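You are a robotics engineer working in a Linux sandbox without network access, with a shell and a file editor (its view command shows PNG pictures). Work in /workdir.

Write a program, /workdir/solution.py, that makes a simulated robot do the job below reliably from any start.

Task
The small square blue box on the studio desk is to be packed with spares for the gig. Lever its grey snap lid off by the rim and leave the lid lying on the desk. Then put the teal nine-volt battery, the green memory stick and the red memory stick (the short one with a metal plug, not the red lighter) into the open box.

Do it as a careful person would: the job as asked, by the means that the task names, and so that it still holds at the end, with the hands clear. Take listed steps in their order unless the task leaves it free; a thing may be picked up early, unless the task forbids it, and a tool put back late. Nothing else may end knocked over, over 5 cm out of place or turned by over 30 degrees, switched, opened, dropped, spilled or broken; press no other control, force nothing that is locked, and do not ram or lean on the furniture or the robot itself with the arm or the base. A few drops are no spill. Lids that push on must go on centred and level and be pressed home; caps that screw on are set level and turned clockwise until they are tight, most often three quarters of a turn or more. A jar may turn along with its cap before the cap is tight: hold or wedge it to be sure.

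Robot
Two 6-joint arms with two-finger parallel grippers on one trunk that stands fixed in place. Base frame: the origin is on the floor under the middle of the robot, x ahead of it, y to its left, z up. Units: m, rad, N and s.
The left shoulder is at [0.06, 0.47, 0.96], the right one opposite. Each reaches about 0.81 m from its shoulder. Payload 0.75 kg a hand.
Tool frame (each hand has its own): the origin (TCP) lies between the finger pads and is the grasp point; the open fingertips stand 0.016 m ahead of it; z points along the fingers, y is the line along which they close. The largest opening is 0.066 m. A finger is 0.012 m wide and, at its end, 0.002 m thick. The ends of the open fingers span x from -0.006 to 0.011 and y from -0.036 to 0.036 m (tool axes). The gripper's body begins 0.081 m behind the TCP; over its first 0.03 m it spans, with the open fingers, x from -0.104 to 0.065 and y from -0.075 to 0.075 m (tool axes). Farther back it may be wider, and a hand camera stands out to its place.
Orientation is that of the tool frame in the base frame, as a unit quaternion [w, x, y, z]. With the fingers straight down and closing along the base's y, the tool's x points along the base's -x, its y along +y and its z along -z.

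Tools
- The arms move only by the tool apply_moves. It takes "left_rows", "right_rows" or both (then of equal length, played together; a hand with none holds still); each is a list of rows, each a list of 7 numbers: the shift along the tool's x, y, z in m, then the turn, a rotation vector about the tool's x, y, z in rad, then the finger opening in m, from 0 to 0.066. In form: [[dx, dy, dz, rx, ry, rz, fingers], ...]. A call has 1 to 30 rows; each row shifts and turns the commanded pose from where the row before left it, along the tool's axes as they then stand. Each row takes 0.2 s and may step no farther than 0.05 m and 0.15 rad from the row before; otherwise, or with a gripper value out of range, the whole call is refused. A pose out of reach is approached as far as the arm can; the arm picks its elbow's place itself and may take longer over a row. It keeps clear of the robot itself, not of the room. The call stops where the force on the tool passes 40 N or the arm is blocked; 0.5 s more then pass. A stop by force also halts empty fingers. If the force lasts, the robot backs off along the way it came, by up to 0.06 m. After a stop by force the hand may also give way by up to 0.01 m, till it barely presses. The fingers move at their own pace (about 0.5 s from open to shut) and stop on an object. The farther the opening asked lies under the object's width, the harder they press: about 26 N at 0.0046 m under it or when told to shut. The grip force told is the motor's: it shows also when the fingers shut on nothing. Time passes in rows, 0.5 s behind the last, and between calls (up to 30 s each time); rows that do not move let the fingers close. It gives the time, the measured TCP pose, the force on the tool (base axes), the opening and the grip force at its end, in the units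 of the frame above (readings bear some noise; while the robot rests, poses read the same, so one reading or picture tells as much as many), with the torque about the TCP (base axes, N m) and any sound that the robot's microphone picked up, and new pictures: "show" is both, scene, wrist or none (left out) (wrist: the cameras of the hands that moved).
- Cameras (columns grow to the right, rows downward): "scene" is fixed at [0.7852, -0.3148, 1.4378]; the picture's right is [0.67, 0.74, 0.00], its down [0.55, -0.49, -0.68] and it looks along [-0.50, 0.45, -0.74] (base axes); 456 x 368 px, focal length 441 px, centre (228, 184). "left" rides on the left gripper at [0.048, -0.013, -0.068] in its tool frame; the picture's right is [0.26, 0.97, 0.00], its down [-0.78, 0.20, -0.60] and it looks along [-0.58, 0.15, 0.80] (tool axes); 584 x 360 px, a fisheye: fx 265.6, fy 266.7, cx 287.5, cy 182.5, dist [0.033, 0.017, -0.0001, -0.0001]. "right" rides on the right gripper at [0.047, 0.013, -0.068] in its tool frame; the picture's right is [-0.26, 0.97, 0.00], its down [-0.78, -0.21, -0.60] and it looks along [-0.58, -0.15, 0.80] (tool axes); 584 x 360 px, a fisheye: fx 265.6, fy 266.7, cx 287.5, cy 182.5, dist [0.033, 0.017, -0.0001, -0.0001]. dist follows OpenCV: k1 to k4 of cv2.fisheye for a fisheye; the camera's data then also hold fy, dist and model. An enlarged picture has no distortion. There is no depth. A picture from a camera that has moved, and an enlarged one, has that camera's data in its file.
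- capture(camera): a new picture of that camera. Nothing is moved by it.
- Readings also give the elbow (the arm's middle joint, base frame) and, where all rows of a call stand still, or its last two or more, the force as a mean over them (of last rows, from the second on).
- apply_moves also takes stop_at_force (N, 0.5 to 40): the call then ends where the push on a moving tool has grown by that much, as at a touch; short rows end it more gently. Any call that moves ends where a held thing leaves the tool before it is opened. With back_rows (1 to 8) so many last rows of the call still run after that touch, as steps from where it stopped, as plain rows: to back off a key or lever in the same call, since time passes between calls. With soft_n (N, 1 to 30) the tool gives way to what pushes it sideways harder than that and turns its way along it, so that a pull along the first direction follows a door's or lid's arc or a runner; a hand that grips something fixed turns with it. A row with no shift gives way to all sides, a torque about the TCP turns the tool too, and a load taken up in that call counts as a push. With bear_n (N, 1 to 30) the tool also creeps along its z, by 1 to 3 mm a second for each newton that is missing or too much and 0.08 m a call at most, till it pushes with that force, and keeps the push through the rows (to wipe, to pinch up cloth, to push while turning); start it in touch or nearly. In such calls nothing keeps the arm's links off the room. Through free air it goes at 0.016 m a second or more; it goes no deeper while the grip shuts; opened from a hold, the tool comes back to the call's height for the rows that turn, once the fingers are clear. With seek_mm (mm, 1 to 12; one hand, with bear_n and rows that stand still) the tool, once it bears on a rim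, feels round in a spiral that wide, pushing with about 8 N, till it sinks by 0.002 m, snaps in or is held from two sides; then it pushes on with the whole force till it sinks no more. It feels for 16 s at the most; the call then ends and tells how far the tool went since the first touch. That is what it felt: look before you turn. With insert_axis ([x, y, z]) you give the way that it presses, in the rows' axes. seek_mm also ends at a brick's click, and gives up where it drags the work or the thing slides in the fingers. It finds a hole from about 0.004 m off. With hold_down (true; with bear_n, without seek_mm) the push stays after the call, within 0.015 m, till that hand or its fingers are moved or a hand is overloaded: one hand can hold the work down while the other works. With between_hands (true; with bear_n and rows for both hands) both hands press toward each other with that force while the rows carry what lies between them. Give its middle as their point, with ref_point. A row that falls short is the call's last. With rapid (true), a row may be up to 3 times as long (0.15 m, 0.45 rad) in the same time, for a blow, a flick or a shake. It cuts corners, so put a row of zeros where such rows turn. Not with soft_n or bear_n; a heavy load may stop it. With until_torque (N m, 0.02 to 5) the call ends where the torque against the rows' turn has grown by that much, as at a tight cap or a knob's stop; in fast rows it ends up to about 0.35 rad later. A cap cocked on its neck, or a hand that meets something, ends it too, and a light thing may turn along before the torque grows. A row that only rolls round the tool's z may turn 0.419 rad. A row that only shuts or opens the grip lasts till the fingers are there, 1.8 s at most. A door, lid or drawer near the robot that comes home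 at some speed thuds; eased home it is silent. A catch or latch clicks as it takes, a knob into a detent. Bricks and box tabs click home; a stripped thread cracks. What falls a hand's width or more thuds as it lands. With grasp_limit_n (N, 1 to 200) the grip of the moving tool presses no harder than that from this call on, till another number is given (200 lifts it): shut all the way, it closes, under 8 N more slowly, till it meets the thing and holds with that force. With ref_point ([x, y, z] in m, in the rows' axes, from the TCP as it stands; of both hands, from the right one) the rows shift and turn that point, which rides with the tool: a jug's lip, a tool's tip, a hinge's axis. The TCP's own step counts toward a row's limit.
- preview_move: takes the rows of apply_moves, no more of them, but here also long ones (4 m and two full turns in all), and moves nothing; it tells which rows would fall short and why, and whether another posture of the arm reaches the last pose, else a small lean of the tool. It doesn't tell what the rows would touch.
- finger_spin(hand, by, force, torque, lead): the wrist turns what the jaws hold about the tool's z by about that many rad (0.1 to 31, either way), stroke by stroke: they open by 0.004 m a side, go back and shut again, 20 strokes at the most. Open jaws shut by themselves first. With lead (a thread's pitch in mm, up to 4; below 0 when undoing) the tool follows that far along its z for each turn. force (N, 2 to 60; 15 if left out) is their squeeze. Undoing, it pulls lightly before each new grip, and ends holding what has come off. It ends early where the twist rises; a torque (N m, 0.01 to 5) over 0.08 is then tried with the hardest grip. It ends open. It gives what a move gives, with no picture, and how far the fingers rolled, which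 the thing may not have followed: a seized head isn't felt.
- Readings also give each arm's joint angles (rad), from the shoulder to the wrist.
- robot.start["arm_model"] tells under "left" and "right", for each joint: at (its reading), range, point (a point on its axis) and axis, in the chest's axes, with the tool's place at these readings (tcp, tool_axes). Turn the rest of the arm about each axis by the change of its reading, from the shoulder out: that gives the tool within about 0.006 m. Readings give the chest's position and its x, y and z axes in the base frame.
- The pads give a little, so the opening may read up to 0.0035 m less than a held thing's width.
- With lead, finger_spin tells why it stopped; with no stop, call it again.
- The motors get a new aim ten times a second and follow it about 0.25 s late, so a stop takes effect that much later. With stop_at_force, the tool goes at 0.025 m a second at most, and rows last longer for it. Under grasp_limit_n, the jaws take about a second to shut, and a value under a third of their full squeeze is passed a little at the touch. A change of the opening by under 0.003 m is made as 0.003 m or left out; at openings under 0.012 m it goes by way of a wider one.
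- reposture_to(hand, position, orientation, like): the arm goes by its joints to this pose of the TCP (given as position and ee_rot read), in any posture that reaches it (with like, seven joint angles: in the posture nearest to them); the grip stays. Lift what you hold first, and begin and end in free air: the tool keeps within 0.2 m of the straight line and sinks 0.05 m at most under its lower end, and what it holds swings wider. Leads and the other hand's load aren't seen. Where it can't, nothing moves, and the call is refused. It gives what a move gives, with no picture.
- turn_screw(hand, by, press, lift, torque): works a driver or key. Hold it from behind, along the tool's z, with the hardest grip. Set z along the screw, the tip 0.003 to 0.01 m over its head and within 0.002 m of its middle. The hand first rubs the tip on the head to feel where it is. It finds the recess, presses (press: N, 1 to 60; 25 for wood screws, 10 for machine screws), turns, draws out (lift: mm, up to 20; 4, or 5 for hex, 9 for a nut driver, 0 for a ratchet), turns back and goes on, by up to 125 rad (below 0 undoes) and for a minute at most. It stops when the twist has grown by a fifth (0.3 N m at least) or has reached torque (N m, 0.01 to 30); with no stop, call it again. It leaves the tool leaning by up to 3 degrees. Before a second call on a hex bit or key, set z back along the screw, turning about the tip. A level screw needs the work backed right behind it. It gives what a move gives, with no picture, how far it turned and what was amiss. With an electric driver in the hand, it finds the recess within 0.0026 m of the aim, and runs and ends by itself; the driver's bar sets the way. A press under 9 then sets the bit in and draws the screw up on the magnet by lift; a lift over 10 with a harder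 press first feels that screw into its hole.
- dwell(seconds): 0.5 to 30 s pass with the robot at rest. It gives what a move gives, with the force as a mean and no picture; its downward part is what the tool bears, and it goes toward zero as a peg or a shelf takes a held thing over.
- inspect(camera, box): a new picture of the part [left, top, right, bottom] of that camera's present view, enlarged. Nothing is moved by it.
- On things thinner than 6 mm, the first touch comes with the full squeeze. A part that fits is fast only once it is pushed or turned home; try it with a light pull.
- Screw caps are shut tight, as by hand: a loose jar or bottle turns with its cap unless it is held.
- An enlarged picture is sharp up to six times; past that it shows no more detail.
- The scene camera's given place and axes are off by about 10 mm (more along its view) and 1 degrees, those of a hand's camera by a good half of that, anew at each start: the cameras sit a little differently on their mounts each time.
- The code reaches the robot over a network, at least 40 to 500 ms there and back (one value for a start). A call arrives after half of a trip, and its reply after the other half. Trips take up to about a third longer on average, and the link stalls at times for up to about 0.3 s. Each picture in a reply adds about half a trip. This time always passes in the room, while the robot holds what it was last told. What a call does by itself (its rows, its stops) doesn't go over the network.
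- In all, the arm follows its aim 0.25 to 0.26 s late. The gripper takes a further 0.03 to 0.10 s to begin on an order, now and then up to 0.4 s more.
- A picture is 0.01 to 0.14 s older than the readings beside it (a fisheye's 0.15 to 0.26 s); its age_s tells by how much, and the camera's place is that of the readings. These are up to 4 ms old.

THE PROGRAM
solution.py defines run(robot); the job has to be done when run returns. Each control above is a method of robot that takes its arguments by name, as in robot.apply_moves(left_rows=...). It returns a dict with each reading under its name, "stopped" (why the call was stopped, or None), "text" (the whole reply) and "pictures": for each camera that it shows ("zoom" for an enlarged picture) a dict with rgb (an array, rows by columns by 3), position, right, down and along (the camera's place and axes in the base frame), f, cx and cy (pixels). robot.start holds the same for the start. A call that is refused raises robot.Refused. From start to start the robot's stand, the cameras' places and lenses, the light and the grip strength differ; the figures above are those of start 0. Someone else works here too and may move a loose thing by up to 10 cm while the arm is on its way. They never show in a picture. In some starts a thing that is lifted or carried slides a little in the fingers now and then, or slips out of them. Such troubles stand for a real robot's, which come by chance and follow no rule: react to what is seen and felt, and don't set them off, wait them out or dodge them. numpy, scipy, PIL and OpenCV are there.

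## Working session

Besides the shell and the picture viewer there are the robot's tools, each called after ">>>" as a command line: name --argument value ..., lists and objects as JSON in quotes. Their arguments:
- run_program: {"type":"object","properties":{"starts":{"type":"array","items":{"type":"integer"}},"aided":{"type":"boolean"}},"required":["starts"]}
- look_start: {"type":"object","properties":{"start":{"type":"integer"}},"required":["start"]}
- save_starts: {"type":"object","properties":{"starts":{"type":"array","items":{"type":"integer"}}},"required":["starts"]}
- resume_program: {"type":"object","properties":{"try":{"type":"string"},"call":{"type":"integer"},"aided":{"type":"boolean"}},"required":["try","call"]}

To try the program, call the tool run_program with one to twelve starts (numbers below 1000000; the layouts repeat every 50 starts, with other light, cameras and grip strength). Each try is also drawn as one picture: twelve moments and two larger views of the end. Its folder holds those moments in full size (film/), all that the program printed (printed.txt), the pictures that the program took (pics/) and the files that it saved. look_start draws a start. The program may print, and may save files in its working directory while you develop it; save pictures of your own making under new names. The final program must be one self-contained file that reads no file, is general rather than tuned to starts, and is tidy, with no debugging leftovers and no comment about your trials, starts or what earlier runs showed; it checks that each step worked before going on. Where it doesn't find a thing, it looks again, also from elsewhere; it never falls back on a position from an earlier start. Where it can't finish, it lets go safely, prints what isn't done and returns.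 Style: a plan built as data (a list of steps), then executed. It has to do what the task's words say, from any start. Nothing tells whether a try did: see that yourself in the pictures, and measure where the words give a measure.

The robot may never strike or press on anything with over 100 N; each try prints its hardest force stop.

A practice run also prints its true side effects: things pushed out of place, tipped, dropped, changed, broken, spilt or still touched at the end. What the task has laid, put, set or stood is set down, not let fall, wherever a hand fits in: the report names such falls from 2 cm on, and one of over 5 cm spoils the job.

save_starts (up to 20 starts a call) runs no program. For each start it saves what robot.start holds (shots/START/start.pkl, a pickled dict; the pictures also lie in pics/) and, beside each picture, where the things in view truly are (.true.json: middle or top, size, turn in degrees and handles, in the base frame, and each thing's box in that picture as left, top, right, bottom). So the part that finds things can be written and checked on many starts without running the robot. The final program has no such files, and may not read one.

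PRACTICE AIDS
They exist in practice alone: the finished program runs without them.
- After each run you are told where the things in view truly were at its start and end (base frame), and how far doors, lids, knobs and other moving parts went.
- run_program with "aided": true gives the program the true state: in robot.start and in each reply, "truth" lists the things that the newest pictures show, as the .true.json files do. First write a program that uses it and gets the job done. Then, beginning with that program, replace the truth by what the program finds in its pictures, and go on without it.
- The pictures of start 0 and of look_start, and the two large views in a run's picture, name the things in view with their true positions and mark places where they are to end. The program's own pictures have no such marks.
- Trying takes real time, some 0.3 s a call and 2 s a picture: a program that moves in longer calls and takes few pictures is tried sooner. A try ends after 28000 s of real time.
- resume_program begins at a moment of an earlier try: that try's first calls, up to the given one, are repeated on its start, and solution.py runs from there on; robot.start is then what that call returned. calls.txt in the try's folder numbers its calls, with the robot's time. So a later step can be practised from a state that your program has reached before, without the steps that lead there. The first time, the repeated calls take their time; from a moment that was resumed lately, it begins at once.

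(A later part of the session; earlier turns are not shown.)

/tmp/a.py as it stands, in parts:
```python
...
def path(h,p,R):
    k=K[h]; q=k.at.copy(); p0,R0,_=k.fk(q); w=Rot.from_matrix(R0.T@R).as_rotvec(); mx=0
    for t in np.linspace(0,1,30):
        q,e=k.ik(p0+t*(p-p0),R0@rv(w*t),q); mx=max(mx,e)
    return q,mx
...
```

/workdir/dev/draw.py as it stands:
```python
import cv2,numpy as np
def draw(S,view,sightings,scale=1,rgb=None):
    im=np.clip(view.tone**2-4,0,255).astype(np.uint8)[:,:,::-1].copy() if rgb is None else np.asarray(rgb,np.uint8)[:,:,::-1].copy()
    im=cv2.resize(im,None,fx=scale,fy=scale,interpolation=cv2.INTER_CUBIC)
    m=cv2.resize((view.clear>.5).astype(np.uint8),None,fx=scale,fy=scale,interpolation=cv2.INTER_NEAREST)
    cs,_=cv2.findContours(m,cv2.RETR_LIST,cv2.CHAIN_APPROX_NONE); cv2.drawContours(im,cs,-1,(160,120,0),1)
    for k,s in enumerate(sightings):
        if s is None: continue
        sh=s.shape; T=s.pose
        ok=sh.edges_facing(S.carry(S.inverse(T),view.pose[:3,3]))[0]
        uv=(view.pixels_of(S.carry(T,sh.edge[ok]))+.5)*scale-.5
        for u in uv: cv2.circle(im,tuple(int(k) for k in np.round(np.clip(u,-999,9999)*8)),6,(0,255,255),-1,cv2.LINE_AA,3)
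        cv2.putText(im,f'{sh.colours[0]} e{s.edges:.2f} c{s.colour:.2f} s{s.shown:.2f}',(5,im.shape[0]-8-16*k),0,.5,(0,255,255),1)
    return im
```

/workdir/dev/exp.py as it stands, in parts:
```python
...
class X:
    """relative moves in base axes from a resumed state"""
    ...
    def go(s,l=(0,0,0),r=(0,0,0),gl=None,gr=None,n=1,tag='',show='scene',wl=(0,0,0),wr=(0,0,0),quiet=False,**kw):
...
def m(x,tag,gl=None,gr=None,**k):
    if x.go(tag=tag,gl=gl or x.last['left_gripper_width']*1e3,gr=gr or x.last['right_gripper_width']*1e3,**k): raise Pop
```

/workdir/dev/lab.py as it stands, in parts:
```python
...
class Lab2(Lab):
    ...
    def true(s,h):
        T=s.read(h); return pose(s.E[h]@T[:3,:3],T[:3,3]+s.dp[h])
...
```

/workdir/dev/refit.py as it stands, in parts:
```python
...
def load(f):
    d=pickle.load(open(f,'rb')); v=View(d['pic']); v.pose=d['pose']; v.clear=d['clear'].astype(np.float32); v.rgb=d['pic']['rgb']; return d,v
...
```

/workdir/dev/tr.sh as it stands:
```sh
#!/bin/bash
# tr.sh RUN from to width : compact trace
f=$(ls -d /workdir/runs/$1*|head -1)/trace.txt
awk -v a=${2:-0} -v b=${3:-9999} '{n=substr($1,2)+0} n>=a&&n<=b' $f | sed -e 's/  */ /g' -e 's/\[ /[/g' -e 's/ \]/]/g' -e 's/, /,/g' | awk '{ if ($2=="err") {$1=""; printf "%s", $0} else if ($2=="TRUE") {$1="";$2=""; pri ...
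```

```bash
cd /workdir; for r in 011_start2 019_start5 034_start5 035_start5; do echo == $r; grep -B7 -m1 pop runs/$r/printed.txt | cut -c1-170; done; for r in 026_start5 036_start5 039_start5 040_start2; do echo == $r; dev/tr.sh $r 0 60 130 | grep -v -e wide -e "BOX near" | sed -e 's/box \[/b[/' | grep -B6 -A2 -m1 pop; done
```

```text
== 011_start2
    see right q=0.77/91 inbox=[-28.6 -29.9  45.7] dp=[-6.3 -0.5  2. ] E=[ 3.9  2.5 -1.8]
[5] down t=14.2  
    l p=[0.4188 0.1131 0.8092] lag=[3.9 0.1 5.1] rot=[-0.1 -0.7 -0. ] F=[4.4, -0.7, 4.3] w=0.04 ff=0.1
    r p=[0.3728 0.0568 0.7938] lag=[-0.4 -0.5  4.2] rot=[-0.1 -0.2 -0. ] F=[-8.0, -13.9, 7.2] w=0.0622 ff=0.4
    box [0.391, 0.081, 0.771] yaw -90.0 tilt 0 | box lid [0.391, 0.081, 0.803] yaw -90.0 tilt 0
    see left q=0.83/95 inbox=[31.3 31.1 60.5] dp=[ 3.5 -1.   1.3] E=[-2.1 -0.9  0.7]
    see right q=0.75/83 inbox=[-24.4 -23.9  46.7] dp=[-6.2  0.3  2.9] E=[ 3.9  2.3 -1.7]
[6] push t=16.6  ['heard: pop']
== 019_start5
    box [0.44, 0.08, 0.771] yaw -90.0 tilt 0 | box lid [0.44, 0.08, 0.803] yaw -90.0 tilt 0
    see left q=0.95/95 inbox=[ 3.9 39.2 64. ] dp=[5.7 4.  3.3] E=[-1.6 -1.   1.2]
    see right q=0.58/70 inbox=[  4.7 -45.4  67.6] dp=[-4.8  3.8 -4.6] E=[-1.7 -0.7  5.7]
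0 l [437.6 114.1 810.9] F=[-10.0, 6.2, 6.0] w=45.0 ff=0.4 r [449.   33.2 822.1] F=[-13.7, -13.4, 7.9] w=18.0 ff=0.4  
1 l [437.4 113.6 810.9] F=[-11.7, 10.4, 6.9] w=45.3 ff=0.3 r [448.9  33.9 821.9] F=[-13.1, -15.3, 6.5] w=18.3 ff=1.2  
      box [0.44, 0.08, 0.771] yaw -90.0 tilt 0 | box lid [0.44, 0.08, 0.803] yaw -90.0 tilt 0
2 l [437.9 113.5 810.5] F=[-9.8, 10.5, 6.3] w=45.3 ff=0.5 r [449.2  34.  821.8] F=[-13.5, -17.1, 7.2] w=18.3 ff=1.3  
3 l [434.8 108.1 809.5] F=[-9.1, 6.1, 5.8] w=45.0 ff=0.1 r [446.8  40.2 822.9] F=[-4.2, -6.1, 4.4] w=18.6 ff=0.1 pop 
== 034_start5
[{'name': 'ear plug box', 'centre': [0.394, 0.132, 0.771], 'size': [0.07, 0.07, 0.042], 'yaw': -84.0, 'tilt': 1, 'foot_top_z': [0.75, 0.793]}, {'name': 'ear plug box lid'
1 wait l 382.5,158.6,809.2 c0,0,0 F-4,3,4 w45.0 f0 | r 401.5,93.7,821.9 c0,0,0 F-4,-6,5 w18.0 f0 | box 394,126,771 y-85 t0 lid 393,140,803 y-86 t0 pop 
== 035_start5
3 r up l 440.6,114.0,808.4 c-2,-3,0 F0,10,5 w45.6 f2 | r 451.7,35.6,821.1 c-2,3,6 F-7,-14,5 w18.9 f2 |   
4 r up l 440.6,114.0,808.3 c-2,-3,0 F-4,11,5 w45.6 f2 | r 451.7,35.8,821.3 c-2,4,9 F-10,-17,4 w18.9 f2 |   
5 r up l 440.6,113.9,808.3 c-2,-3,0 F-3,12,5 w45.6 f2 | r 451.7,35.7,821.3 c-2,4,12 F-6,-13,3 w18.9 f3 |   
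6 r up l 440.7,113.8,808.2 c-2,-3,0 F-2,11,5 w45.6 f1 | r 451.7,35.7,821.5 c-2,5,15 F-8,-15,3 w18.9 f3 |   
7 r up l 440.6,113.7,808.2 c-2,-4,0 F-2,11,4 w45.6 f2 | r 451.5,35.7,821.6 c-2,6,18 F-4,-10,0 w18.9 f2 |   
8 r up l 440.4,113.4,808.1 c-2,-4,0 F-2,12,4 w45.6 f2 | r 451.3,35.6,821.8 c-2,6,21 F-5,-12,-0 w18.9 f3 |   
9 r up l 440.3,113.2,808.0 c-2,-4,0 F-2,12,5 w45.6 f2 | r 451.0,35.5,822.2 c-2,7,24 F-6,-15,-1 w18.9 f2 |   
10 r up l 433.5,104.3,808.8 c-2,-5,0 F2,-2,1 w45.0 f1 | r 441.2,44.0,823.7 c-2,7,27 F-6,-5,0 w18.0 f0 | box 440,71,771 y-90 t0 lid 440,90,804 y-91 t2 pop 2 (right hand): 
== 026_start5
== 036_start5
  T  b[436,78,771] y-91 t0 | lid [436,78,804] y-91 t0
[20] l 438,111,809 lag 3,5,2 w45.6 f1 r 448,33,823 lag 2,-10,-25 w18.6 f2
  T  b[436,77,773] y-91 t4 | lid [436,79,806] y-91 t4
[21] l 438,110,809 lag 5,6,1 w45.6 f1 r 448,34,827 lag 3,-11,-26 w18.6 f1
  T  b[437,77,774] y-90 t6 | lid [437,80,807] y-90 t6
[22] l 439,110,808 lag 6,8,1 w45.6 f2 r 450,35,830 lag 3,-11,-23 w18.6 f2
[23] HEARD pop None
  T  b[436,68,771] y-88 t0 | lid [437,89,805] y-90 t3
[23] l 432,101,809 lag 0,-0,2 w45.0 f0 r 444,43,834 lag -2,-4,-19 w18.0 f0
== 039_start5
  T  b[437,78,771] y-91 t0 | lid [437,78,803] y-91 t0
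[19] l 438,111,809 lag 3,5,2 w45.3 f1 r 449,33,822 lag 4,-10,-22 w18.6 f1
  T  b[436,77,772] y-91 t1 | lid [436,78,804] y-91 t1
[20] l 437,110,808 lag 4,6,1 w45.6 f1 r 448,33,824 lag 3,-11,-25 w18.6 f2
  T  b[437,77,773] y-91 t3 | lid [437,78,805] y-91 t3
[21] l 438,110,808 lag 5,7,1 w45.6 f1 r 448,34,826 lag 3,-11,-24 w18.6 f2
[22] HEARD pop None
  T  b[436,69,771] y-90 t0 | lid [436,87,805] y-90 t1
[22] l 432,102,809 lag -0,1,2 w45.0 f0 r 444,41,830 lag -2,-5,-19 w18.0 f0
== 040_start2
[17] l 390,111,813 lag 7,4,3 w45.1 f1 r 388,36,811 lag 2,-7,-14 w18.5 f2
[18] l 389,110,813 lag 8,4,2 w45.5 f1 r 387,36,812 lag 2,-9,-18 w18.5 f2
  T  b[389,77,771] y-91 t0 | lid [389,77,804] y-91 t0
[19] l 388,109,812 lag 8,5,2 w45.5 f1 r 387,35,812 lag 2,-10,-22 w18.9 f2
  T  b[389,76,774] y-90 t5 | lid [389,79,806] y-90 t5
[20] l 388,109,812 lag 8,6,1 w45.5 f2 r 388,36,817 lag 3,-10,-22 w18.5 f1
[21] HEARD pop None
  T  b[389,75,774] y-90 t4 | lid [389,81,806] y-90 t5
[21] l 388,108,812 lag 9,7,1 w45.1 f0 r 389,38,819 lag 3,-10,-20 w18.1 f0
```

```bash
cd /workdir; sed -n '/^def run/,$p' runs/019_start5/solution.py | head -30; sed -n '/^def run/,$p' runs/011_start2/solution.py | head -40; python3 -c "
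import json,glob
f=glob.glob('shots/5/*scene*.true.json')+glob.glob('shots/5/pics/*scene*.true.json'); d=json.load(open(f[0]))
for t in (d if isinstance(d,list) else d.get('things',d)):
    if 'ear' in t['name'] or 'goal' in t['name']: print(t)"
```

```text
def run(robot):
    L=Lab2(robot); L.calib()
    RL=aim(-90,32,-90); RR=aim(90,40,90)
    lt=lambda y,z:low(RL,0.045,y,z)
    rt=lambda y,z:low(RR,0.018,y,z)
    L.to('over',left=lt(0.085,0.11),right=rt(-0.075,0.12))
    L.to('over',left=lt(0.065,0.06),right=rt(-0.06,0.08),comp=True)
    L.to('down',left=lt(0.048,0.039),right=rt(-0.044,0.060),comp=True)
    L.to('near',left=lt(0.038,0.037),right=rt(-0.039,0.048),comp=True,show='both')
    L.save()
    L.report=lambda *a:None
    for i in range(12):
        a=0.002
        r=L.go('push',right=dict(d=[-0.5*a,a,0]),left=dict(d=[-0.4*a,-a,0]),show='scene' if i%2 else 'none')
        brief(r,i)
        if r.get('heard'): break
    brief(L.go('look',right={},left={},show='both'))
    L.save()
def run(robot):
    L=Lab2(robot); L.calib()
    u=np.array([1,1,0])/2**.5; Z=np.array([0,0,1.])
    RA=aim(45,42); RB=aim(-135,52)
    a=lambda gap,z:(-u*(0.0495-0.031+0.0033+gap)+Z*z,RA,0.062)
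    b=lambda gap,z:(u*(0.051-0.020+0.004+gap)+Z*z,RB,0.040)
    L.to('over',left=b(0.04,0.12),right=a(0.06,0.11))
    L.to('over',left=b(0.025,0.07),right=a(0.03,0.05),step=0.015)
    L.to('down',left=b(0.008,0.048),right=a(0.010,0.033),step=0.01,comp=True)
    L.to('down',left=b(0.001,0.047),right=a(0.001,0.033),step=0.01,comp=True,show='both')
    L.save()
    def look(tag,**kw):
        r=L.go(tag,hold=2,show='both',**kw)
        for h in('left','right'):
            if h in r['pictures']: L.see(h,r,shift=10)
    look('push',left=dict(d=-u*0.005),right=dict(d=u*0.005),step=0.003)
    look('push',left=dict(d=-u*0.004),right=dict(d=u*0.004-Z*0.01),step=0.003)
    L.save()
    for i in range(4):
        look('lift',left=dict(d=Z*0.012),right=dict(d=-Z*0.005),step=0.004)
{'name': 'ear plug box', 'centre': [0.44, 0.08, 0.771], 'size': [0.07, 0.07, 0.042], 'yaw': -90.0, 'tilt': 0, 'foot_top_z': [0.75, 0.792], 'box': [189, 283, 258, 331]}
{'name': 'ear plug box lid', 'centre': [0.44, 0.08, 0.803], 'size': [0.072, 0.072, 0.022], 'yaw': -90.0, 'tilt': 0, 'foot_top_z': [0.792, 0.814], 'box': [187, 250, 260, 310]}
```

```bash
cd /workdir; for r in 012_start2 013_start5 016_start5 018_start2 020_start5 022_start5 024_start5 027_start5 028_start5 029_start5 030_start5 031_start5 032_start5 033_start5 034_start5; do echo "== $r $(wc -l < runs/$r/printed.txt)"; sed -n '/^def run/,$p' runs/$r/solution.py | grep -v -e "L.save" -e "^def run" -e "L.calib" | head -9 | cut -c1-140; done
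```

```text
== 012_start2 17
    L=Lab2(robot,'/workdir/runs/011_start2/state5.pkl')
    u=np.array([1,1,0])/2**.5; Z=np.array([0,0,1.])
    L.report=lambda *a:None
    for i in range(16):
        r=L.go('push',right=dict(d=u*0.0007),left=dict(d=[0,0,0]))
        f=lambda h:f"{h[0]} s={np.array(r[h+'_position'])@u*1e3:.1f} z={r[h+'_position'][2]} Fu={np.array(r[h+'_ft_force'])@u:.1f} Fz={r[h+'
        print(i,f('left'),f('right'),r.get('heard'))
    print(r.keys())
== 013_start5 35
    P=30; RL=aim(-90,P,90); RR=aim(90,42,0); w=0.045
    up=RL[:,1]*np.sign(RL[2,1])
    lt=lambda y,z:(np.array([0,y,z])+up*w/2,RL,w)
    rt=lambda y,z:(np.array([0,y,z]),RR,0.04)
    L.to('over',left=lt(0.085,0.11),right=rt(-0.075,0.11))
    L.to('over',left=lt(0.065,0.06),right=rt(-0.06,0.075),comp=True)
    L.to('down',left=lt(0.048,0.039),right=rt(-0.047,0.050),comp=True)
    L.to('near',left=lt(0.039,0.037),right=rt(-0.041,0.046),comp=True,show='both')
    print(L.last['left_joint angles'],L.last['right_joint angles'],RL)
== 016_start5 14
    L=Lab2(robot,'/workdir/runs/014_start5/state5.pkl')
    L.report=lambda *a:None
    for a in (0.006,0.010,0.016):
        r=L.go('push',right=dict(d=[-0.5*a,a,0]),left=dict(d=[-0.4*a,-a,0]),n=1,show='scene')
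        brief(r,a)
        if r.get('heard'): break
        r=L.go('back',right=dict(d=[0.5*a,-a,0]),left=dict(d=[0.4*a,a,0]),n=1,show='scene')
        brief(r,'back')
    brief(L.go('look',right={},left={},show='both'))
== 018_start2 20
    L=Lab2(robot); b=L.box[:3,3]
    L.report=lambda *a:None
    def one(h,r,i=''): print(i,np.round(np.array(r[h+'_position'])*1e3,1),r[h+'_ft_force'],r[h+'_gripper_width'],r[h+'_finger_force'],r.get(
    for name,p in(('lid',b+[0,0,0.064]),('desk',b+[-0.02,0.11,0])):
        L.go('',left=dict(p=p+[0,0,0.10],R=DOWN,g=0.04))
        one('left',L.go('',left=dict(p=p+[0,0,0.025]),step=0.015),name)
        for i in range(4): one('left',L.go('',left=dict(d=[0,0,-0.009]),step=0.005),'down')
        for g in(0.036,0.03,0.02,0.03,0.04): one('left',L.go('',left=dict(g=g),hold=2),f'g={g}')
        L.go('',left=dict(d=[0,0,0.15]))
== 020_start5 18
    L=Lab2(robot,'/workdir/runs/019_start5/state10.pkl')
    L.report=lambda *a:None
    brief(L.go('',right=dict(d=[0,-0.03,0.05]),left={},show='both'),'back')
    for g in(0.036,0.030,0.024,0.018):
        brief(L.go('',left=dict(g=g),hold=2,show='both'),g)
    for i in range(4):
        brief(L.go('',left=dict(d=[0,0,0.02]),step=0.01,show='both'),'up')
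== 022_start5 108
    L=Lab2(robot,'/workdir/runs/021_start5/state27.pkl')
    tr={}
    for t in robot.start['truth']:
        n=t['name']
        if n=='memory stick': n='red' if t['centre'][0]<0.47 else 'green'
        tr[n]=np.array(t['centre'])
    L.box=L.true_box(robot.start)
    def show(r): print('    ',[(t['name'][:6],t['centre'],t['yaw'],t['tilt']) for t in r['truth'] if t['name'][:4] in('nine','memo') or t['n
    tipc=np.array([0.0078,0,0.016])
== 024_start5 23
    L=Lab2(robot,'/workdir/runs/019_start5/state5.pkl')
    L.report=lambda *a:None
    for i in range(2):
        a=0.002
        r=L.go('push',right=dict(d=[-0.5*a,a,-0.002]),left=dict(d=[-0.4*a,-a,0]),show='scene' if i%2 else 'none')
        brief(r,i)
    for i in range(9):
        r=L.go('pry',right=dict(d=[0,0,-0.001]),left=dict(d=[0.0006,0.0003,0.004]),show='scene'); brief(r,i)
        if r.get('heard'): break
== 027_start5 20
    x=X(robot)
    for i in range(20):
        if x.go(l=(-1,-2,0.5 if i>3 else 0),r=(-1.5,2,0)): break
== 028_start5 16
    # right fingers shut, tip on the lid's side at ~55 mm, nothing on the top
    x=X(robot)
    x.go(r=(0,-6,0),gr=0,n=4)
    x.go(l=(-2,-8,-6),r=(-1,6,-14),n=3,show='both')
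    for i in range(13):
        if x.go(l=(-1,-2,0) if i>2 else (0,0,0),r=(-1,2,0),gl=x.last['left_gripper_width']*1e3): break
    x.go(show='both')
== 029_start5 13
    x=X(robot)
    for i in range(12):
        if x.go(r=(0,0,-4),gl=x.last['left_gripper_width']*1e3,gr=x.last['right_gripper_width']*1e3): break
    x.go(show='both')
== 030_start5 12
    x=X(robot)
    try:
        for i in range(2): m(x,'pre',l=(-2,-4,0),r=(-3,4,0),n=2)
        for i in range(9): m(x,'left up',l=(0,-1,4))
    except Pop: pass
    x.go(show='both')
== 031_start5 11
    x=X(robot)
    try:
        for i in range(6): m(x,'left up',l=(0,-0.5,3))
        for i in range(2):
            m(x,'r close',gr=12,n=2); m(x,'r open',gr=18,n=2)
    except Pop: pass
    x.go(show='both')
== 032_start5 16
    x=X(robot)
    try:
        for i in range(4): m(x,'r +x',l=(-2,0,0),r=(4,0,0))
        for i in range(8): m(x,'r -x',l=(2,0,0),r=(-5,0,0))
        for i in range(3): m(x,'r up',l=(0,0,-2),r=(2,0,8))
    except Pop: pass
    x.go(show='both')
== 033_start5 15
    x=X(robot)
    try:
        for i in range(14):
            pl,pr=x.p('left'),x.p('right')
            m(x,'push',l=(np.clip(0.5*(438-pl[0]),-3,3)-1,-3,np.clip(0.5*(810-pl[2]),-2,3)),r=(np.clip(0.5*(451-pr[0]),-3,3)-0.5,np.clip(34.
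    except Pop: pass
    x.go(show='both')
== 034_start5 3
    x=X(robot)
    print([t for t in robot.start.get('truth',[]) if t['name'][:3]=='ear'])
    robot.inspect(camera='left',box=[270,50,450,230])
    robot.inspect(camera='right',box=[190,30,370,210])
    robot.inspect(camera='scene',box=[190,150,300,260])
    try:
        m(x,'wait',n=10,gl=45,gr=18)
        for i in range(3): m(x,'left only',l=(-1,-2,0),gl=45,gr=18)
        for i in range(3): m(x,'right only',r=(-2,2,0),gl=45,gr=18)
```

```bash
cd /workdir/runs; for r in 030_start5 031_start5 032_start5 033_start5; do echo "== $r"; cat $r/printed.txt | sed -e 's/ lid [0-9,]* y-[0-9]* t[0-9]*//' | cut -c1-150; done; head -3 030_start5/calls.txt 031_start5/calls.txt | cut -c1-120
```

```text
== 030_start5
1 pre l 436.6,114.3,809.4 c-2,-4,0 F-12,10,7 w45.3 f1 | r 451.0,34.9,821.8 c-3,4,0 F-13,-16,7 w18.6 f2 | box 440,81,771 y-90 t0  
2 pre l 439.6,114.1,809.0 c-4,-8,0 F-3,10,6 w45.6 f2 | r 451.5,35.3,821.6 c-6,8,0 F-10,-17,9 w18.6 f2 | box 440,81,771 y-90 t0  
3 left up l 439.7,114.1,808.8 c-4,-9,4 F2,8,0 w45.6 f2 | r 451.4,35.4,821.5 c-6,8,0 F-11,-17,9 w18.6 f2 | box 441,81,771 y-90 t0  
4 left up l 438.9,114.0,808.0 c-4,-10,8 F1,8,-3 w45.6 f2 | r 451.5,35.5,821.5 c-6,8,0 F-10,-17,10 w18.6 f2 | box 441,81,771 y-90 t0  
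5 left up l 438.1,114.0,807.3 c-4,-11,12 F6,6,-6 w45.6 f2 | r 451.6,35.6,821.5 c-6,8,0 F-10,-16,8 w18.6 f2 | box 441,82,771 y-90 t0  
6 left up l 436.8,114.0,806.8 c-4,-12,16 F4,7,-9 w45.6 f2 | r 451.7,35.6,821.5 c-6,8,0 F-9,-15,8 w18.6 f2 |   
7 left up l 436.2,113.8,807.4 c-4,-13,20 F6,6,-11 w45.9 f2 | r 451.8,35.7,821.5 c-6,8,0 F-8,-15,8 w18.6 f2 |   
8 left up l 436.4,113.7,810.6 c-4,-14,24 F5,7,-11 w45.9 f3 | r 451.8,35.7,821.5 c-6,8,0 F-8,-14,9 w18.9 f3 | box 441,82,771 y-89 t0  
9 left up l 436.5,113.7,813.2 c-4,-15,28 F3,9,-13 w45.9 f3 | r 451.9,35.7,821.5 c-6,8,0 F-7,-15,7 w18.9 f2 |   
10 left up l 436.4,113.6,815.7 c-4,-16,32 F4,9,-11 w46.2 f3 | r 452.2,35.9,821.5 c-6,8,0 F-7,-14,8 w18.9 f3 |   
11 left up l 436.0,113.4,816.5 c-4,-17,36 F6,8,-15 w46.5 f4 | r 452.3,35.9,821.5 c-6,8,0 F-7,-14,9 w18.9 f3 | box 441,82,771 y-89 t1  
12  l 436.0,113.4,816.9 c-4,-17,36 F7,6,-15 w46.5 f4 | r 452.5,35.8,821.5 c-6,8,0 F-6,-14,9 w18.9 f3 | box 441,82,772 y-88 t1  
== 031_start5
1 left up l 436.2,113.5,818.4 c0,-0,3 F10,6,-16 w46.5 f5 | r 452.5,35.5,821.5 c0,0,0 F-7,-15,8 w18.9 f3 | box 441,82,772 y-88 t2  
2 left up l 436.0,113.6,820.0 c0,-1,6 F6,8,-16 w46.5 f5 | r 453.1,35.6,821.5 c0,0,0 F-6,-14,9 w18.9 f3 | box 441,83,773 y-88 t4  
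3 left up l 436.2,113.5,822.4 c0,-2,9 F8,8,-16 w46.8 f5 | r 453.8,35.2,822.0 c0,0,0 F-5,-13,9 w18.9 f3 | box 441,84,774 y-87 t6  
4 left up l 437.7,113.9,827.7 c0,-2,12 F0,-0,1 w45.3 f0 | r 455.6,34.1,822.6 c0,0,0 F-6,-4,1 w18.6 f2 | box 443,86,777 y-87 t10  1 (right hand): the h
5 left up l 437.8,114.0,827.7 c0,-2,15 F2,-1,-3 w45.3 f1 | r 455.7,34.1,822.8 c0,0,0 F-5,-4,1 w18.6 f2 |   
6 left up l 437.3,114.2,827.4 c0,-3,18 F-0,0,-4 w45.0 f0 | r 455.7,34.2,822.9 c0,0,0 F-4,-3,1 w18.6 f2 |   
7 r close l 437.4,115.3,827.4 c0,-3,18 F2,-1,1 w45.0 f0 | r 458.3,32.8,825.1 c0,0,0 F-5,-4,0 w12.7 f1 | box 446,87,777 y-88 t10  2 (right hand): the h
8 r open l 437.5,115.3,827.5 c0,-3,18 F0,-0,0 w45.0 f0 | r 458.3,32.6,825.0 c0,0,0 F-6,-3,0 w17.7 f0 | box 445,80,771 y-86 t0  
9 r close l 437.7,115.6,827.5 c0,-3,18 F-1,-1,2 w45.0 f0 | r 458.5,33.1,825.6 c0,0,0 F4,2,-1 w11.5 f1 | box 445,82,771 y-89 t0  
10 r open l 437.7,115.6,827.5 c0,-3,18 F0,0,1 w45.0 f0 | r 458.4,33.1,825.5 c0,0,0 F3,2,-1 w17.7 f0 |   
11  l 437.7,115.6,827.5 c0,-3,18 F0,-1,1 w45.0 f0 | r 458.3,33.0,825.5 c0,0,0 F1,2,-2 w17.7 f0 |   
== 032_start5
1 r +x l 440.3,114.4,808.4 c-2,0,0 F7,5,2 w45.6 f2 | r 453.7,35.9,821.7 c4,0,0 F-17,-21,11 w18.9 f2 | box 443,82,771 y-89 t0  
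2 r +x l 438.8,115.1,806.8 c-4,0,0 F8,4,0 w45.6 f2 | r 456.9,36.7,821.5 c8,0,0 F-18,-20,9 w19.2 f3 | box 445,82,771 y-88 t0  
3 r +x l 437.9,115.3,805.7 c-6,0,0 F11,4,0 w45.6 f1 | r 459.7,37.2,821.8 c12,0,0 F-18,-20,9 w19.2 f3 | box 447,83,771 y-86 t0  
4 r +x l 433.5,115.1,803.5 c-8,0,0 F11,4,-2 w45.6 f1 | r 464.9,37.2,821.7 c16,0,0 F-18,-20,9 w19.2 f3 | box 450,83,771 y-83 t0  
5 r -x l 433.3,115.0,803.4 c-6,0,0 F3,6,-1 w45.6 f2 | r 465.1,37.1,821.1 c11,0,0 F13,4,6 w19.5 f4 |   
6 r -x l 432.7,114.4,803.4 c-4,0,0 F-9,11,1 w45.3 f1 | r 464.1,36.4,820.8 c6,0,0 F18,8,2 w19.8 f5 | box 450,83,771 y-84 t0  
7 r -x l 433.0,113.4,804.3 c-2,0,0 F-15,12,4 w45.6 f2 | r 461.7,34.9,820.6 c1,0,0 F19,8,2 w19.8 f5 | box 448,81,771 y-85 t0  
8 r -x l 434.5,112.6,805.7 c0,0,0 F-16,11,5 w45.6 f2 | r 458.2,33.5,820.8 c-4,0,0 F17,7,3 w19.5 f4 | box 445,80,771 y-87 t0  
9 r -x l 437.5,112.5,806.9 c2,0,0 F-15,13,6 w45.6 f2 | r 454.0,33.4,820.7 c-9,0,0 F18,5,4 w19.5 f4 | box 442,80,771 y-89 t0  
10 r -x l 440.2,113.0,807.2 c4,0,0 F-15,11,6 w45.6 f2 | r 447.7,34.0,820.6 c-14,0,0 F16,5,2 w19.2 f4 | box 436,80,771 y-91 t0  
11 r -x l 440.8,112.3,807.4 c6,0,0 F-17,11,6 w45.6 f2 | r 444.5,33.9,820.5 c-19,0,0 F17,5,3 w19.5 f4 | box 434,80,771 y-92 t0  
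12 r -x l 444.0,112.2,807.7 c8,0,0 F-16,13,6 w45.6 f2 | r 438.5,34.3,820.6 c-24,0,0 F17,5,3 w19.5 f5 | box 429,81,771 y-94 t0  
13 r up l 444.4,111.7,806.7 c8,0,-2 F-10,10,6 w45.3 f1 | r 435.5,34.7,820.6 c-22,0,8 F12,3,-1 w19.5 f5 | box 426,81,771 y-95 t0  
14 r up l 444.4,111.6,805.5 c8,0,-4 F-13,10,7 w45.3 f0 | r 431.1,34.9,820.9 c-20,0,16 F8,4,-3 w19.5 f4 | box 422,81,771 y-96 t0  
15 r up l 443.6,110.5,803.9 c8,0,-6 F-13,10,7 w45.3 f0 | r 428.3,34.2,821.6 c-18,0,24 F-2,-3,-5 w19.2 f3 | box 420,80,771 y-97 t0  
16  l 443.8,110.2,803.8 c8,0,-6 F-8,7,7 w45.3 f1 | r 428.0,34.2,821.7 c-18,0,24 F-0,-3,-6 w18.9 f3 | box 420,80,771 y-98 t0  
== 033_start5
1 push l 440.5,114.0,808.4 c-2,-3,0 F2,10,4 w45.6 f2 | r 451.8,35.6,821.3 c-1,0,-1 F-4,-13,9 w18.9 f2 | box 441,81,771 y-90 t0  
2 push l 441.0,113.6,807.9 c-4,-6,1 F8,10,3 w45.9 f1 | r 452.2,35.4,821.3 c-2,0,-1 F2,-8,9 w18.9 f3 |   
3 push l 441.3,113.1,807.1 c-7,-9,2 F10,11,2 w45.9 f2 | r 452.5,35.3,821.1 c-3,0,-2 F6,-5,8 w19.2 f3 |   
4 push l 441.3,112.9,806.1 c-9,-12,4 F12,14,0 w45.9 f3 | r 452.6,35.1,820.8 c-4,0,-3 F10,-4,8 w19.2 f4 | box 442,81,771 y-90 t0  
5 push l 440.6,112.5,804.9 c-12,-15,6 F15,13,-2 w46.2 f4 | r 452.9,34.7,820.8 c-5,0,-4 F8,-5,10 w19.5 f4 | box 442,81,771 y-89 t0  
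6 push l 438.7,112.0,803.2 c-14,-18,8 F17,14,-6 w46.2 f3 | r 453.0,34.5,820.5 c-7,0,-4 F11,-4,9 w19.8 f5 |   
7 push l 437.9,111.2,802.9 c-16,-21,11 F18,15,-7 w46.5 f5 | r 453.0,33.8,820.6 c-8,0,-5 F12,-4,10 w19.8 f6 | box 441,80,771 y-89 t0  
8 push l 436.9,109.8,803.0 c-16,-24,14 F16,16,-10 w46.8 f5 | r 452.9,32.6,820.4 c-10,1,-6 F-0,-12,11 w19.5 f28 | box 441,79,771 y-88 t0  
9 push l 438.3,111.9,802.4 c-17,-27,17 F-2,3,1 w45.3 f1 | r 455.4,31.5,823.6 c-11,3,-6 F-5,-6,3 w12.7 f8 | box 442,80,771 y-88 t0  2 (right hand): the
10 push l 438.8,112.1,802.6 c-18,-30,20 F-1,4,-1 w45.3 f1 | r 456.2,31.2,823.6 c-14,6,-7 F-8,-11,3 w12.4 f4 | box 444,80,771 y-87 t0  
11 push l 439.1,111.9,802.4 c-20,-33,23 F2,6,-3 w45.3 f1 | r 456.3,31.4,823.7 c-17,9,-8 F-1,-9,4 w12.4 f4 |   
12 push l 439.1,112.1,801.5 c-21,-36,26 F5,8,-5 w45.6 f2 | r 457.1,31.8,823.6 c-20,12,-8 F-1,-11,6 w12.4 f3 | box 444,81,771 y-87 t0  
13 push l 439.5,112.2,801.4 c-23,-39,29 F5,11,-5 w45.9 f2 | r 457.7,32.4,823.6 c-24,14,-9 F5,-11,6 w12.4 f4 | box 445,81,771 y-86 t0  
14 push l 440.0,112.2,801.8 c-24,-42,32 F11,10,-10 w46.2 f4 | r 458.6,32.5,823.4 c-27,16,-10 F12,-7,6 w12.4 f4 |   
15  l 440.0,112.3,801.8 c-24,-42,32 F11,12,-10 w46.2 f4 | r 458.7,32.5,823.4 c-27,16,-10 F12,-7,6 w12.4 f4 | box 445,81,771 y-86 t0  
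==> 030_start5/calls.txt <==
1 1.4 s apply_moves
2 2.9 s apply_moves
3 4.4 s apply_moves

==> 031_start5/calls.txt <==
1 1.4 s apply_moves
2 2.9 s apply_moves
3 4.4 s apply_moves
```

```bash
cd /workdir/runs; ls 034_start5/pics | head; ls 020_start5/pics | head -20; ls 041_start1/pics | sed -n 20,50p | tr '\n' ' '
```

```text
113_zoom.json
113_zoom.png
114_zoom.json
114_zoom.png
115_zoom.json
115_zoom.png
116_scene.json
116_scene.png
117_left.json
117_left.png
013_left.json
013_left.png
013_right.json
013_right.png
013_scene.json
013_scene.png
014_left.json
014_left.png
014_right.json
014_right.png
014_scene.json
014_scene.png
015_left.json
015_left.png
015_scene.json
015_scene.png
016_left.json
016_left.png
016_scene.json
016_scene.png
005_scene.png 007_left.json 007_left.png 009_left.json 009_left.png 010_scene.json 010_scene.png 011_left.json 011_left.png 011_right.json 011_right.png 012_left.json 012_left.png 012_right.json 012_right.png 014_left.json 014_left.png 014_right.json 014_right.png 015_left.json 015_left.png 015_right.json 015_right.png 040_left.json 040_left.png 042_scene.json 042_scene.png 043_left.json 043_left.png 043_right.json 043_right.png 
```

```bash
cd /workdir/runs; cat 024_start5/printed.txt | cut -c1-140; cat 028_start5/printed.txt | sed -e 's/ lid [0-9,]* y-[0-9]* t[0-9]*//' | cut -c1-140 | tail -12
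```

```text
0 l [437.6 114.4 810.8] F=[-10.2, 6.4, 6.2] w=45.0 ff=0.5 r [449.7  33.2 821.9] F=[-6.2, -8.2, 6.9] w=18.0 ff=0.8  
1 l [437.7 114.1 810.8] F=[-12.2, 10.3, 6.2] w=45.3 ff=0.3 r [450.2  34.3 821.5] F=[-12.7, -16.7, 9.8] w=18.3 ff=1.0  
      box [0.441, 0.081, 0.771] yaw -90.0 tilt 0 | box lid [0.441, 0.081, 0.803] yaw -90.0 tilt 0
0 l [437.3 114.4 810.3] F=[-9.7, 8.4, 2.7] w=45.3 ff=1.1 r [450.6  34.8 821.3] F=[-13.4, -16.3, 11.0] w=18.6 ff=1.6  
      box [0.441, 0.081, 0.771] yaw -90.0 tilt 0 | box lid [0.441, 0.081, 0.803] yaw -90.0 tilt 0
1 l [436.3 114.8 809.5] F=[-5.8, 6.5, -1.5] w=45.3 ff=1.1 r [451.2  36.4 820. ] F=[0.0, -5.8, 9.1] w=21.7 ff=10.6  
      box [0.443, 0.082, 0.771] yaw -90.0 tilt 0 | box lid [0.443, 0.082, 0.803] yaw -90.0 tilt 0
2 l [437.7 116.4 809.3] F=[2.6, -0.4, 0.3] w=45.0 ff=0.3 r [452.4  36.2 821.6] F=[-3.9, -4.8, 1.5] w=18.3 ff=1.2  stopped in row 1 (right ha
      box [0.445, 0.083, 0.771] yaw -90.0 tilt 0 | box lid [0.445, 0.083, 0.803] yaw -90.0 tilt 0
3 l [437.3 116.6 809.2] F=[-1.6, -0.2, -2.3] w=45.0 ff=0.0 r [452.5  36.3 821.7] F=[-3.2, -3.3, 0.8] w=18.3 ff=1.4  
      box [0.445, 0.083, 0.771] yaw -90.0 tilt 0 | box lid [0.445, 0.083, 0.803] yaw -90.0 tilt 0
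4 l [436.  117.1 808.7] F=[2.9, -2.5, -6.6] w=45.0 ff=0.1 r [452.5  36.3 821.8] F=[-3.5, -4.0, 2.3] w=18.0 ff=1.6  
      box [0.445, 0.083, 0.771] yaw -90.0 tilt 0 | box lid [0.445, 0.083, 0.803] yaw -90.0 tilt 0
5 l [434.9 118.2 807.7] F=[4.9, -3.0, -10.3] w=45.0 ff=0.0 r [452.6  36.4 821.9] F=[-4.5, -5.1, 3.2] w=18.0 ff=0.0  
      box [0.445, 0.084, 0.771] yaw -90.0 tilt 0 | box lid [0.445, 0.084, 0.803] yaw -90.0 tilt 0
6 l [435.9 117.8 812.5] F=[6.1, -3.4, -10.6] w=45.0 ff=0.1 r [452.7  36.5 822. ] F=[-6.7, -5.6, 4.0] w=18.0 ff=1.0  
      box [0.445, 0.084, 0.771] yaw -90.0 tilt 0 | box lid [0.445, 0.084, 0.803] yaw -90.0 tilt 0
7 l [436.4 118.3 816.6] F=[6.7, -4.2, -9.4] w=45.0 ff=0.0 r [452.8  36.9 822.6] F=[0.6, -1.5, 3.3] w=17.7 ff=0.0  
      box [0.445, 0.085, 0.771] yaw -90.0 tilt 1 | box lid [0.445, 0.084, 0.804] yaw -90.0 tilt 1
8 l [436.8 118.8 820.2] F=[6.1, -4.4, -9.8] w=45.0 ff=0.2 r [452.8  36.9 822.5] F=[-6.1, -4.7, 3.1] w=17.7 ff=0.0  
      box [0.445, 0.084, 0.771] yaw -90.0 tilt 0 | box lid [0.445, 0.084, 0.803] yaw -90.0 tilt 0
 l [436.8 118.8 820.4] F=[5.7, -4.2, -10.1] w=45.0 ff=0.0 r [452.9  36.9 822.4] F=[-5.0, -3.8, 4.5] w=17.7 ff=0.0  
      box [0.445, 0.084, 0.771] yaw -90.0 tilt 0 | box lid [0.445, 0.084, 0.803] yaw -90.0 tilt 0
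5  l 437.0,117.3,810.5 c-2,-8,-6 F-10,7,6 w45.0 f0 | r 448.2,30.6,816.5 c-4,6,-14 F-14,-14,6 w0.0 f23 | box 440,84,771 y-90 t0  
6  l 437.5,116.9,810.3 c-3,-10,-6 F-10,8,7 w45.0 f0 | r 448.5,30.9,816.5 c-5,8,-14 F-14,-16,6 w0.0 f22 | box 439,83,771 y-90 t1  
7  l 437.1,115.5,809.8 c-4,-12,-6 F-8,8,7 w45.3 f1 | r 448.7,32.6,816.5 c-6,10,-14 F-14,-17,7 w0.0 f23 | box 440,80,777 y-90 t10  
8  l 437.5,115.6,809.2 c-5,-14,-6 F-12,11,6 w45.3 f1 | r 449.3,32.8,816.8 c-7,12,-14 F-14,-19,6 w0.0 f22 | box 440,81,777 y-90 t10  
9  l 437.9,115.5,808.9 c-6,-16,-6 F-14,14,6 w45.6 f2 | r 449.8,33.1,816.9 c-8,14,-14 F-14,-20,8 w0.0 f23 | box 441,81,777 y-90 t10  
10  l 438.8,115.7,807.9 c-7,-18,-6 F-11,16,6 w45.6 f2 | r 451.2,33.8,817.3 c-9,16,-14 F-12,-20,9 w0.0 f23 | box 442,81,777 y-89 t10  
11  l 439.3,115.8,807.8 c-8,-20,-6 F-10,16,7 w45.6 f2 | r 451.7,34.0,817.4 c-10,18,-14 F-15,-25,10 w0.0 f22 | box 442,81,777 y-89 t11  
12  l 440.1,115.6,807.9 c-9,-22,-6 F-6,18,8 w45.6 f1 | r 452.8,34.1,817.3 c-11,20,-14 F-15,-28,11 w0.0 f23 | box 443,81,777 y-89 t11  
13  l 440.8,115.8,807.8 c-10,-24,-6 F-7,22,10 w45.6 f2 | r 453.3,34.4,817.9 c-12,22,-14 F-16,-30,10 w0.0 f23 | box 444,81,777 y-89 t11  
14  l 441.7,115.8,807.8 c-11,-26,-6 F-6,23,10 w45.6 f2 | r 454.9,35.0,818.6 c-13,24,-14 F-17,-34,12 w0.0 f22 | box 445,82,778 y-89 t12  
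15  l 443.0,116.6,807.4 c-12,-28,-6 F2,0,0 w45.3 f0 | r 456.0,34.9,819.0 c-14,26,-14 F-2,-2,-0 w0.0 f23 | box 447,82,778 y-89 t12  1 (right 
16  l 443.1,116.8,807.4 c-12,-28,-6 F2,-1,0 w45.0 f1 | r 456.0,34.8,819.0 c-14,26,-14 F-2,-2,-0 w0.0 f23 |   
```

```bash
cd /workdir; cat > solution.py <<'E'
import sys; sys.path.insert(0,'/workdir/dev')
from exp import *
def run(robot):
    x=X(robot)
    try:
        m(x,'pre',l=(-2,-4,0),r=(-3,3,-5),n=2,quiet=True)
        for i in range(3): m(x,'down',l=(-0.5,-1,0),r=(-1,0.5,-4))
        m(x,'left up',l=(0,-2,14),n=3)
        for i in range(10): m(x,'left up',l=(0,-0.7,3),r=(0,0.4,-0.5))
    except Pop: pass
    x.go(show='both')
E
```

```text
(no output)
```

>>> resume_program --try "043_start1" --call 12 --aided true

```text
start 1: the program ran to its end; ended at 52 s after 16 calls; force stops 0; side effects: pick tub is still touched; pick tub lid is still touched; picture: runs/044_start1/film.png
truly, at the start (base frame, m): ear plug box middle [0.49, 0.13, 0.771], turned -90.0 degrees; nine volt battery middle [0.53, -0.09, 0.792], turned -90.0 degrees; memory stick middle [0.476, -0.03, 0.787], turned -90.0 degrees; memory stick middle [0.566, -0.02, 0.787], turned -90.0 degrees; ear plug box lid middle [0.49, 0.13, 0.803], turned -90.0 degrees; laptop lid middle [0.526, -0.141, 0.78], turned to -0.0 degrees (shut 0.0, open 103.0); laptop middle [0.533, -0.141, 0.761], turned -86.0 degrees; video adapter middle [0.62, 0.165, 0.755], turned 76.0 degrees; white adapter lead middle [0.565, 0.077, 0.759]; usb plug middle [0.566, 0.07, 0.754], turned 80.0 degrees; loose usb cable middle [0.659, 0.182, 0.755]; usb plug middle [0.677, 0.316, 0.754], turned -62.0 degrees; first f key middle [0.514, -0.474,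 0.856], turned to -0.0 degrees (shut 0.0, open 4.0); red keyboard octave down button middle [0.625, -0.421, 0.88], slid to -0.0 (shut 0.0, open 0.002); first f sharp key middle [0.534, -0.486, 0.865], turned to -0.0 degrees (shut 0.0, open 6.0); loose audio cable middle [0.752, 0.159, 0.763]
truly, at the end (base frame, m): ear plug box middle [0.496, 0.138, 0.774], turned -85.0 degrees; nine volt battery middle [0.53, -0.09, 0.792], turned -90.0 degrees; memory stick middle [0.476, -0.03, 0.787], turned -90.0 degrees; memory stick middle [0.566, -0.02, 0.787], turned -90.0 degrees; ear plug box lid middle [0.496, 0.135, 0.806], turned -85.0 degrees; white adapter lead middle [0.565, 0.077, 0.759]; usb plug middle [0.566, 0.07, 0.754], turned 80.0 degrees; jack plug middle [0.622, 0.056, 0.754], turned 13.0 degrees; video adapter middle [0.62, 0.165, 0.755], turned 76.0 degrees; loose usb cable middle [0.659, 0.182, 0.755]; usb plug middle [0.674, 0.031, 0.754], turned 38.0 degrees; laptop lid middle [0.526, -0.141, 0.78], turned to -0.0 degrees (shut 0.0, open 103.0); laptop middle [0.533, -0.141, 0.761], turned -86.0 degrees; usb plug middle [0.677, 0.316, 0.754], turned -62.0 degrees; lighter middle [0.749, 0.082, 0.757], turned -164.0 degrees; loose usb cable middle [0.753, 0.131, 0.758]
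truly, parts that move: laptop lid turns from 0 (shut) to 103 (open) degrees: -0 at the start, -0 to -0 on the way, -0 at the end; first f key turns from 0 (shut) to 4 (open) degrees: -0 at the start, -0 to -0 on the way, -0 at the end; red keyboard octave down button slides from 0 (shut) to 2 (open) mm: -0 at the start, -0 to -0 on the way, -0 at the end; first f sharp key turns from 0 (shut) to 6 (open) degrees: -0 at the start, -0 to -0 on the way, -0 at the end; first g sharp key turns from 0 (shut) to 6 (open) degrees: -0 at the start, -0 to -0 on the way, -0 at the end; first a sharp key turns from 0 (shut) to 6 (open) degrees: -0 at the start, -0 to -0 on the way, -0 at the end; second c key turns from 0 (shut) to 4 (open) degrees: -0 at the start, -0 to -0 on the way, -0 at the end; second c sharp key turns from 0 (shut) to 6 (open) degrees: -0 at the start, -0 to -0 on the way, -0 at the end
2 down l 482.4,160.0,807.3 c-2,-5,0 F-6,7,4 w45.6 f2 | r 487.1,92.4,817.6 c-4,4,-9 F-14,-20,11 w18.7 f3 | box 492,133,771 y-90 t0 lid 492,133,803 y-90 t0  
3 down l 482.7,160.2,806.5 c-3,-6,0 F-8,10,5 w45.6 f1 | r 487.8,92.7,817.1 c-5,4,-13 F-12,-20,12 w19.0 f2 | box 492,134,771 y-89 t0 lid 492,134,803 y-89 t0  
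4 down l 483.3,160.7,806.3 c-4,-7,0 F-4,10,6 w45.6 f2 | r 488.5,93.3,817.0 c-6,4,-17 F-7,-13,13 w19.0 f4 | box 493,134,771 y-89 t0 lid 493,134,803 y-89 t0  
5 left up l 482.4,160.8,805.2 c-4,-9,14 F10,4,-8 w45.6 f2 | r 488.7,93.5,817.0 c-6,4,-17 F-7,-14,13 w19.4 f4 |   
6 left up l 481.9,160.9,804.9 c-4,-10,17 F10,3,-10 w45.6 f2 | r 488.8,93.6,816.9 c-6,5,-18 F-10,-16,14 w19.4 f4 | box 493,134,771 y-89 t0 lid 494,134,803 y-89 t0  
7 left up l 481.9,161.1,806.8 c-4,-10,20 F16,3,-11 w45.9 f2 | r 489.6,93.8,816.9 c-6,5,-18 F-14,-24,14 w19.4 f4 | box 494,135,771 y-89 t0 lid 494,135,803 y-89 t0  
8 left up l 481.8,161.2,808.2 c-4,-11,23 F12,3,-11 w45.9 f3 | r 489.8,93.9,816.9 c-6,6,-18 F-11,-19,14 w19.4 f4 |   
9 left up l 482.0,161.2,810.8 c-4,-12,26 F8,6,-11 w45.9 f3 | r 489.9,94.0,816.8 c-6,6,-19 F-12,-21,14 w19.7 f4 | box 494,135,771 y-89 t0 lid 494,135,803 y-88 t0  
10 left up l 482.1,161.2,811.7 c-4,-12,29 F8,6,-12 w46.2 f3 | r 490.4,94.4,816.7 c-6,7,-20 F-16,-25,16 w19.7 f5 | box 494,135,771 y-88 t0 lid 495,135,803 y-88 t0  
11 left up l 481.9,161.5,813.6 c-4,-13,32 F17,3,-13 w46.6 f4 | r 490.7,94.6,816.7 c-6,7,-20 F-14,-22,14 w19.7 f5 | box 495,135,771 y-88 t0 lid 495,135,803 y-88 t0  
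12 left up l 481.6,161.7,814.0 c-4,-14,35 F8,6,-14 w46.6 f4 | r 490.9,94.7,816.7 c-6,7,-20 F-14,-24,15 w20.1 f4 | box 495,136,771 y-87 t1 lid 495,135,804 y-87 t1  
13 left up l 481.6,162.2,815.0 c-4,-15,38 F2,9,-15 w46.9 f5 | r 491.7,95.4,816.8 c-6,8,-21 F-15,-27,16 w20.1 f5 | box 495,136,772 y-86 t1 lid 495,136,804 y-86 t1  
14 left up l 481.6,162.4,816.0 c-4,-15,41 F4,8,-16 w46.9 f4 | r 492.1,95.4,816.9 c-6,8,-22 F-13,-23,16 w20.1 f5 | box 495,137,772 y-86 t2 lid 495,136,804 y-86 t2  
15 left up l 482.0,162.1,819.0 c-4,-16,44 F8,8,-17 w46.9 f4 | r 493.4,95.0,817.0 c-6,9,-22 F-9,-19,15 w19.7 f5 | box 496,138,774 y-85 t5 lid 496,135,806 y-85 t5  
16  l 482.2,162.3,819.5 c-4,-16,44 F7,6,-15 w46.9 f5 | r 493.7,94.9,817.0 c-6,9,-22 F-8,-18,14 w19.7 f5 |
```

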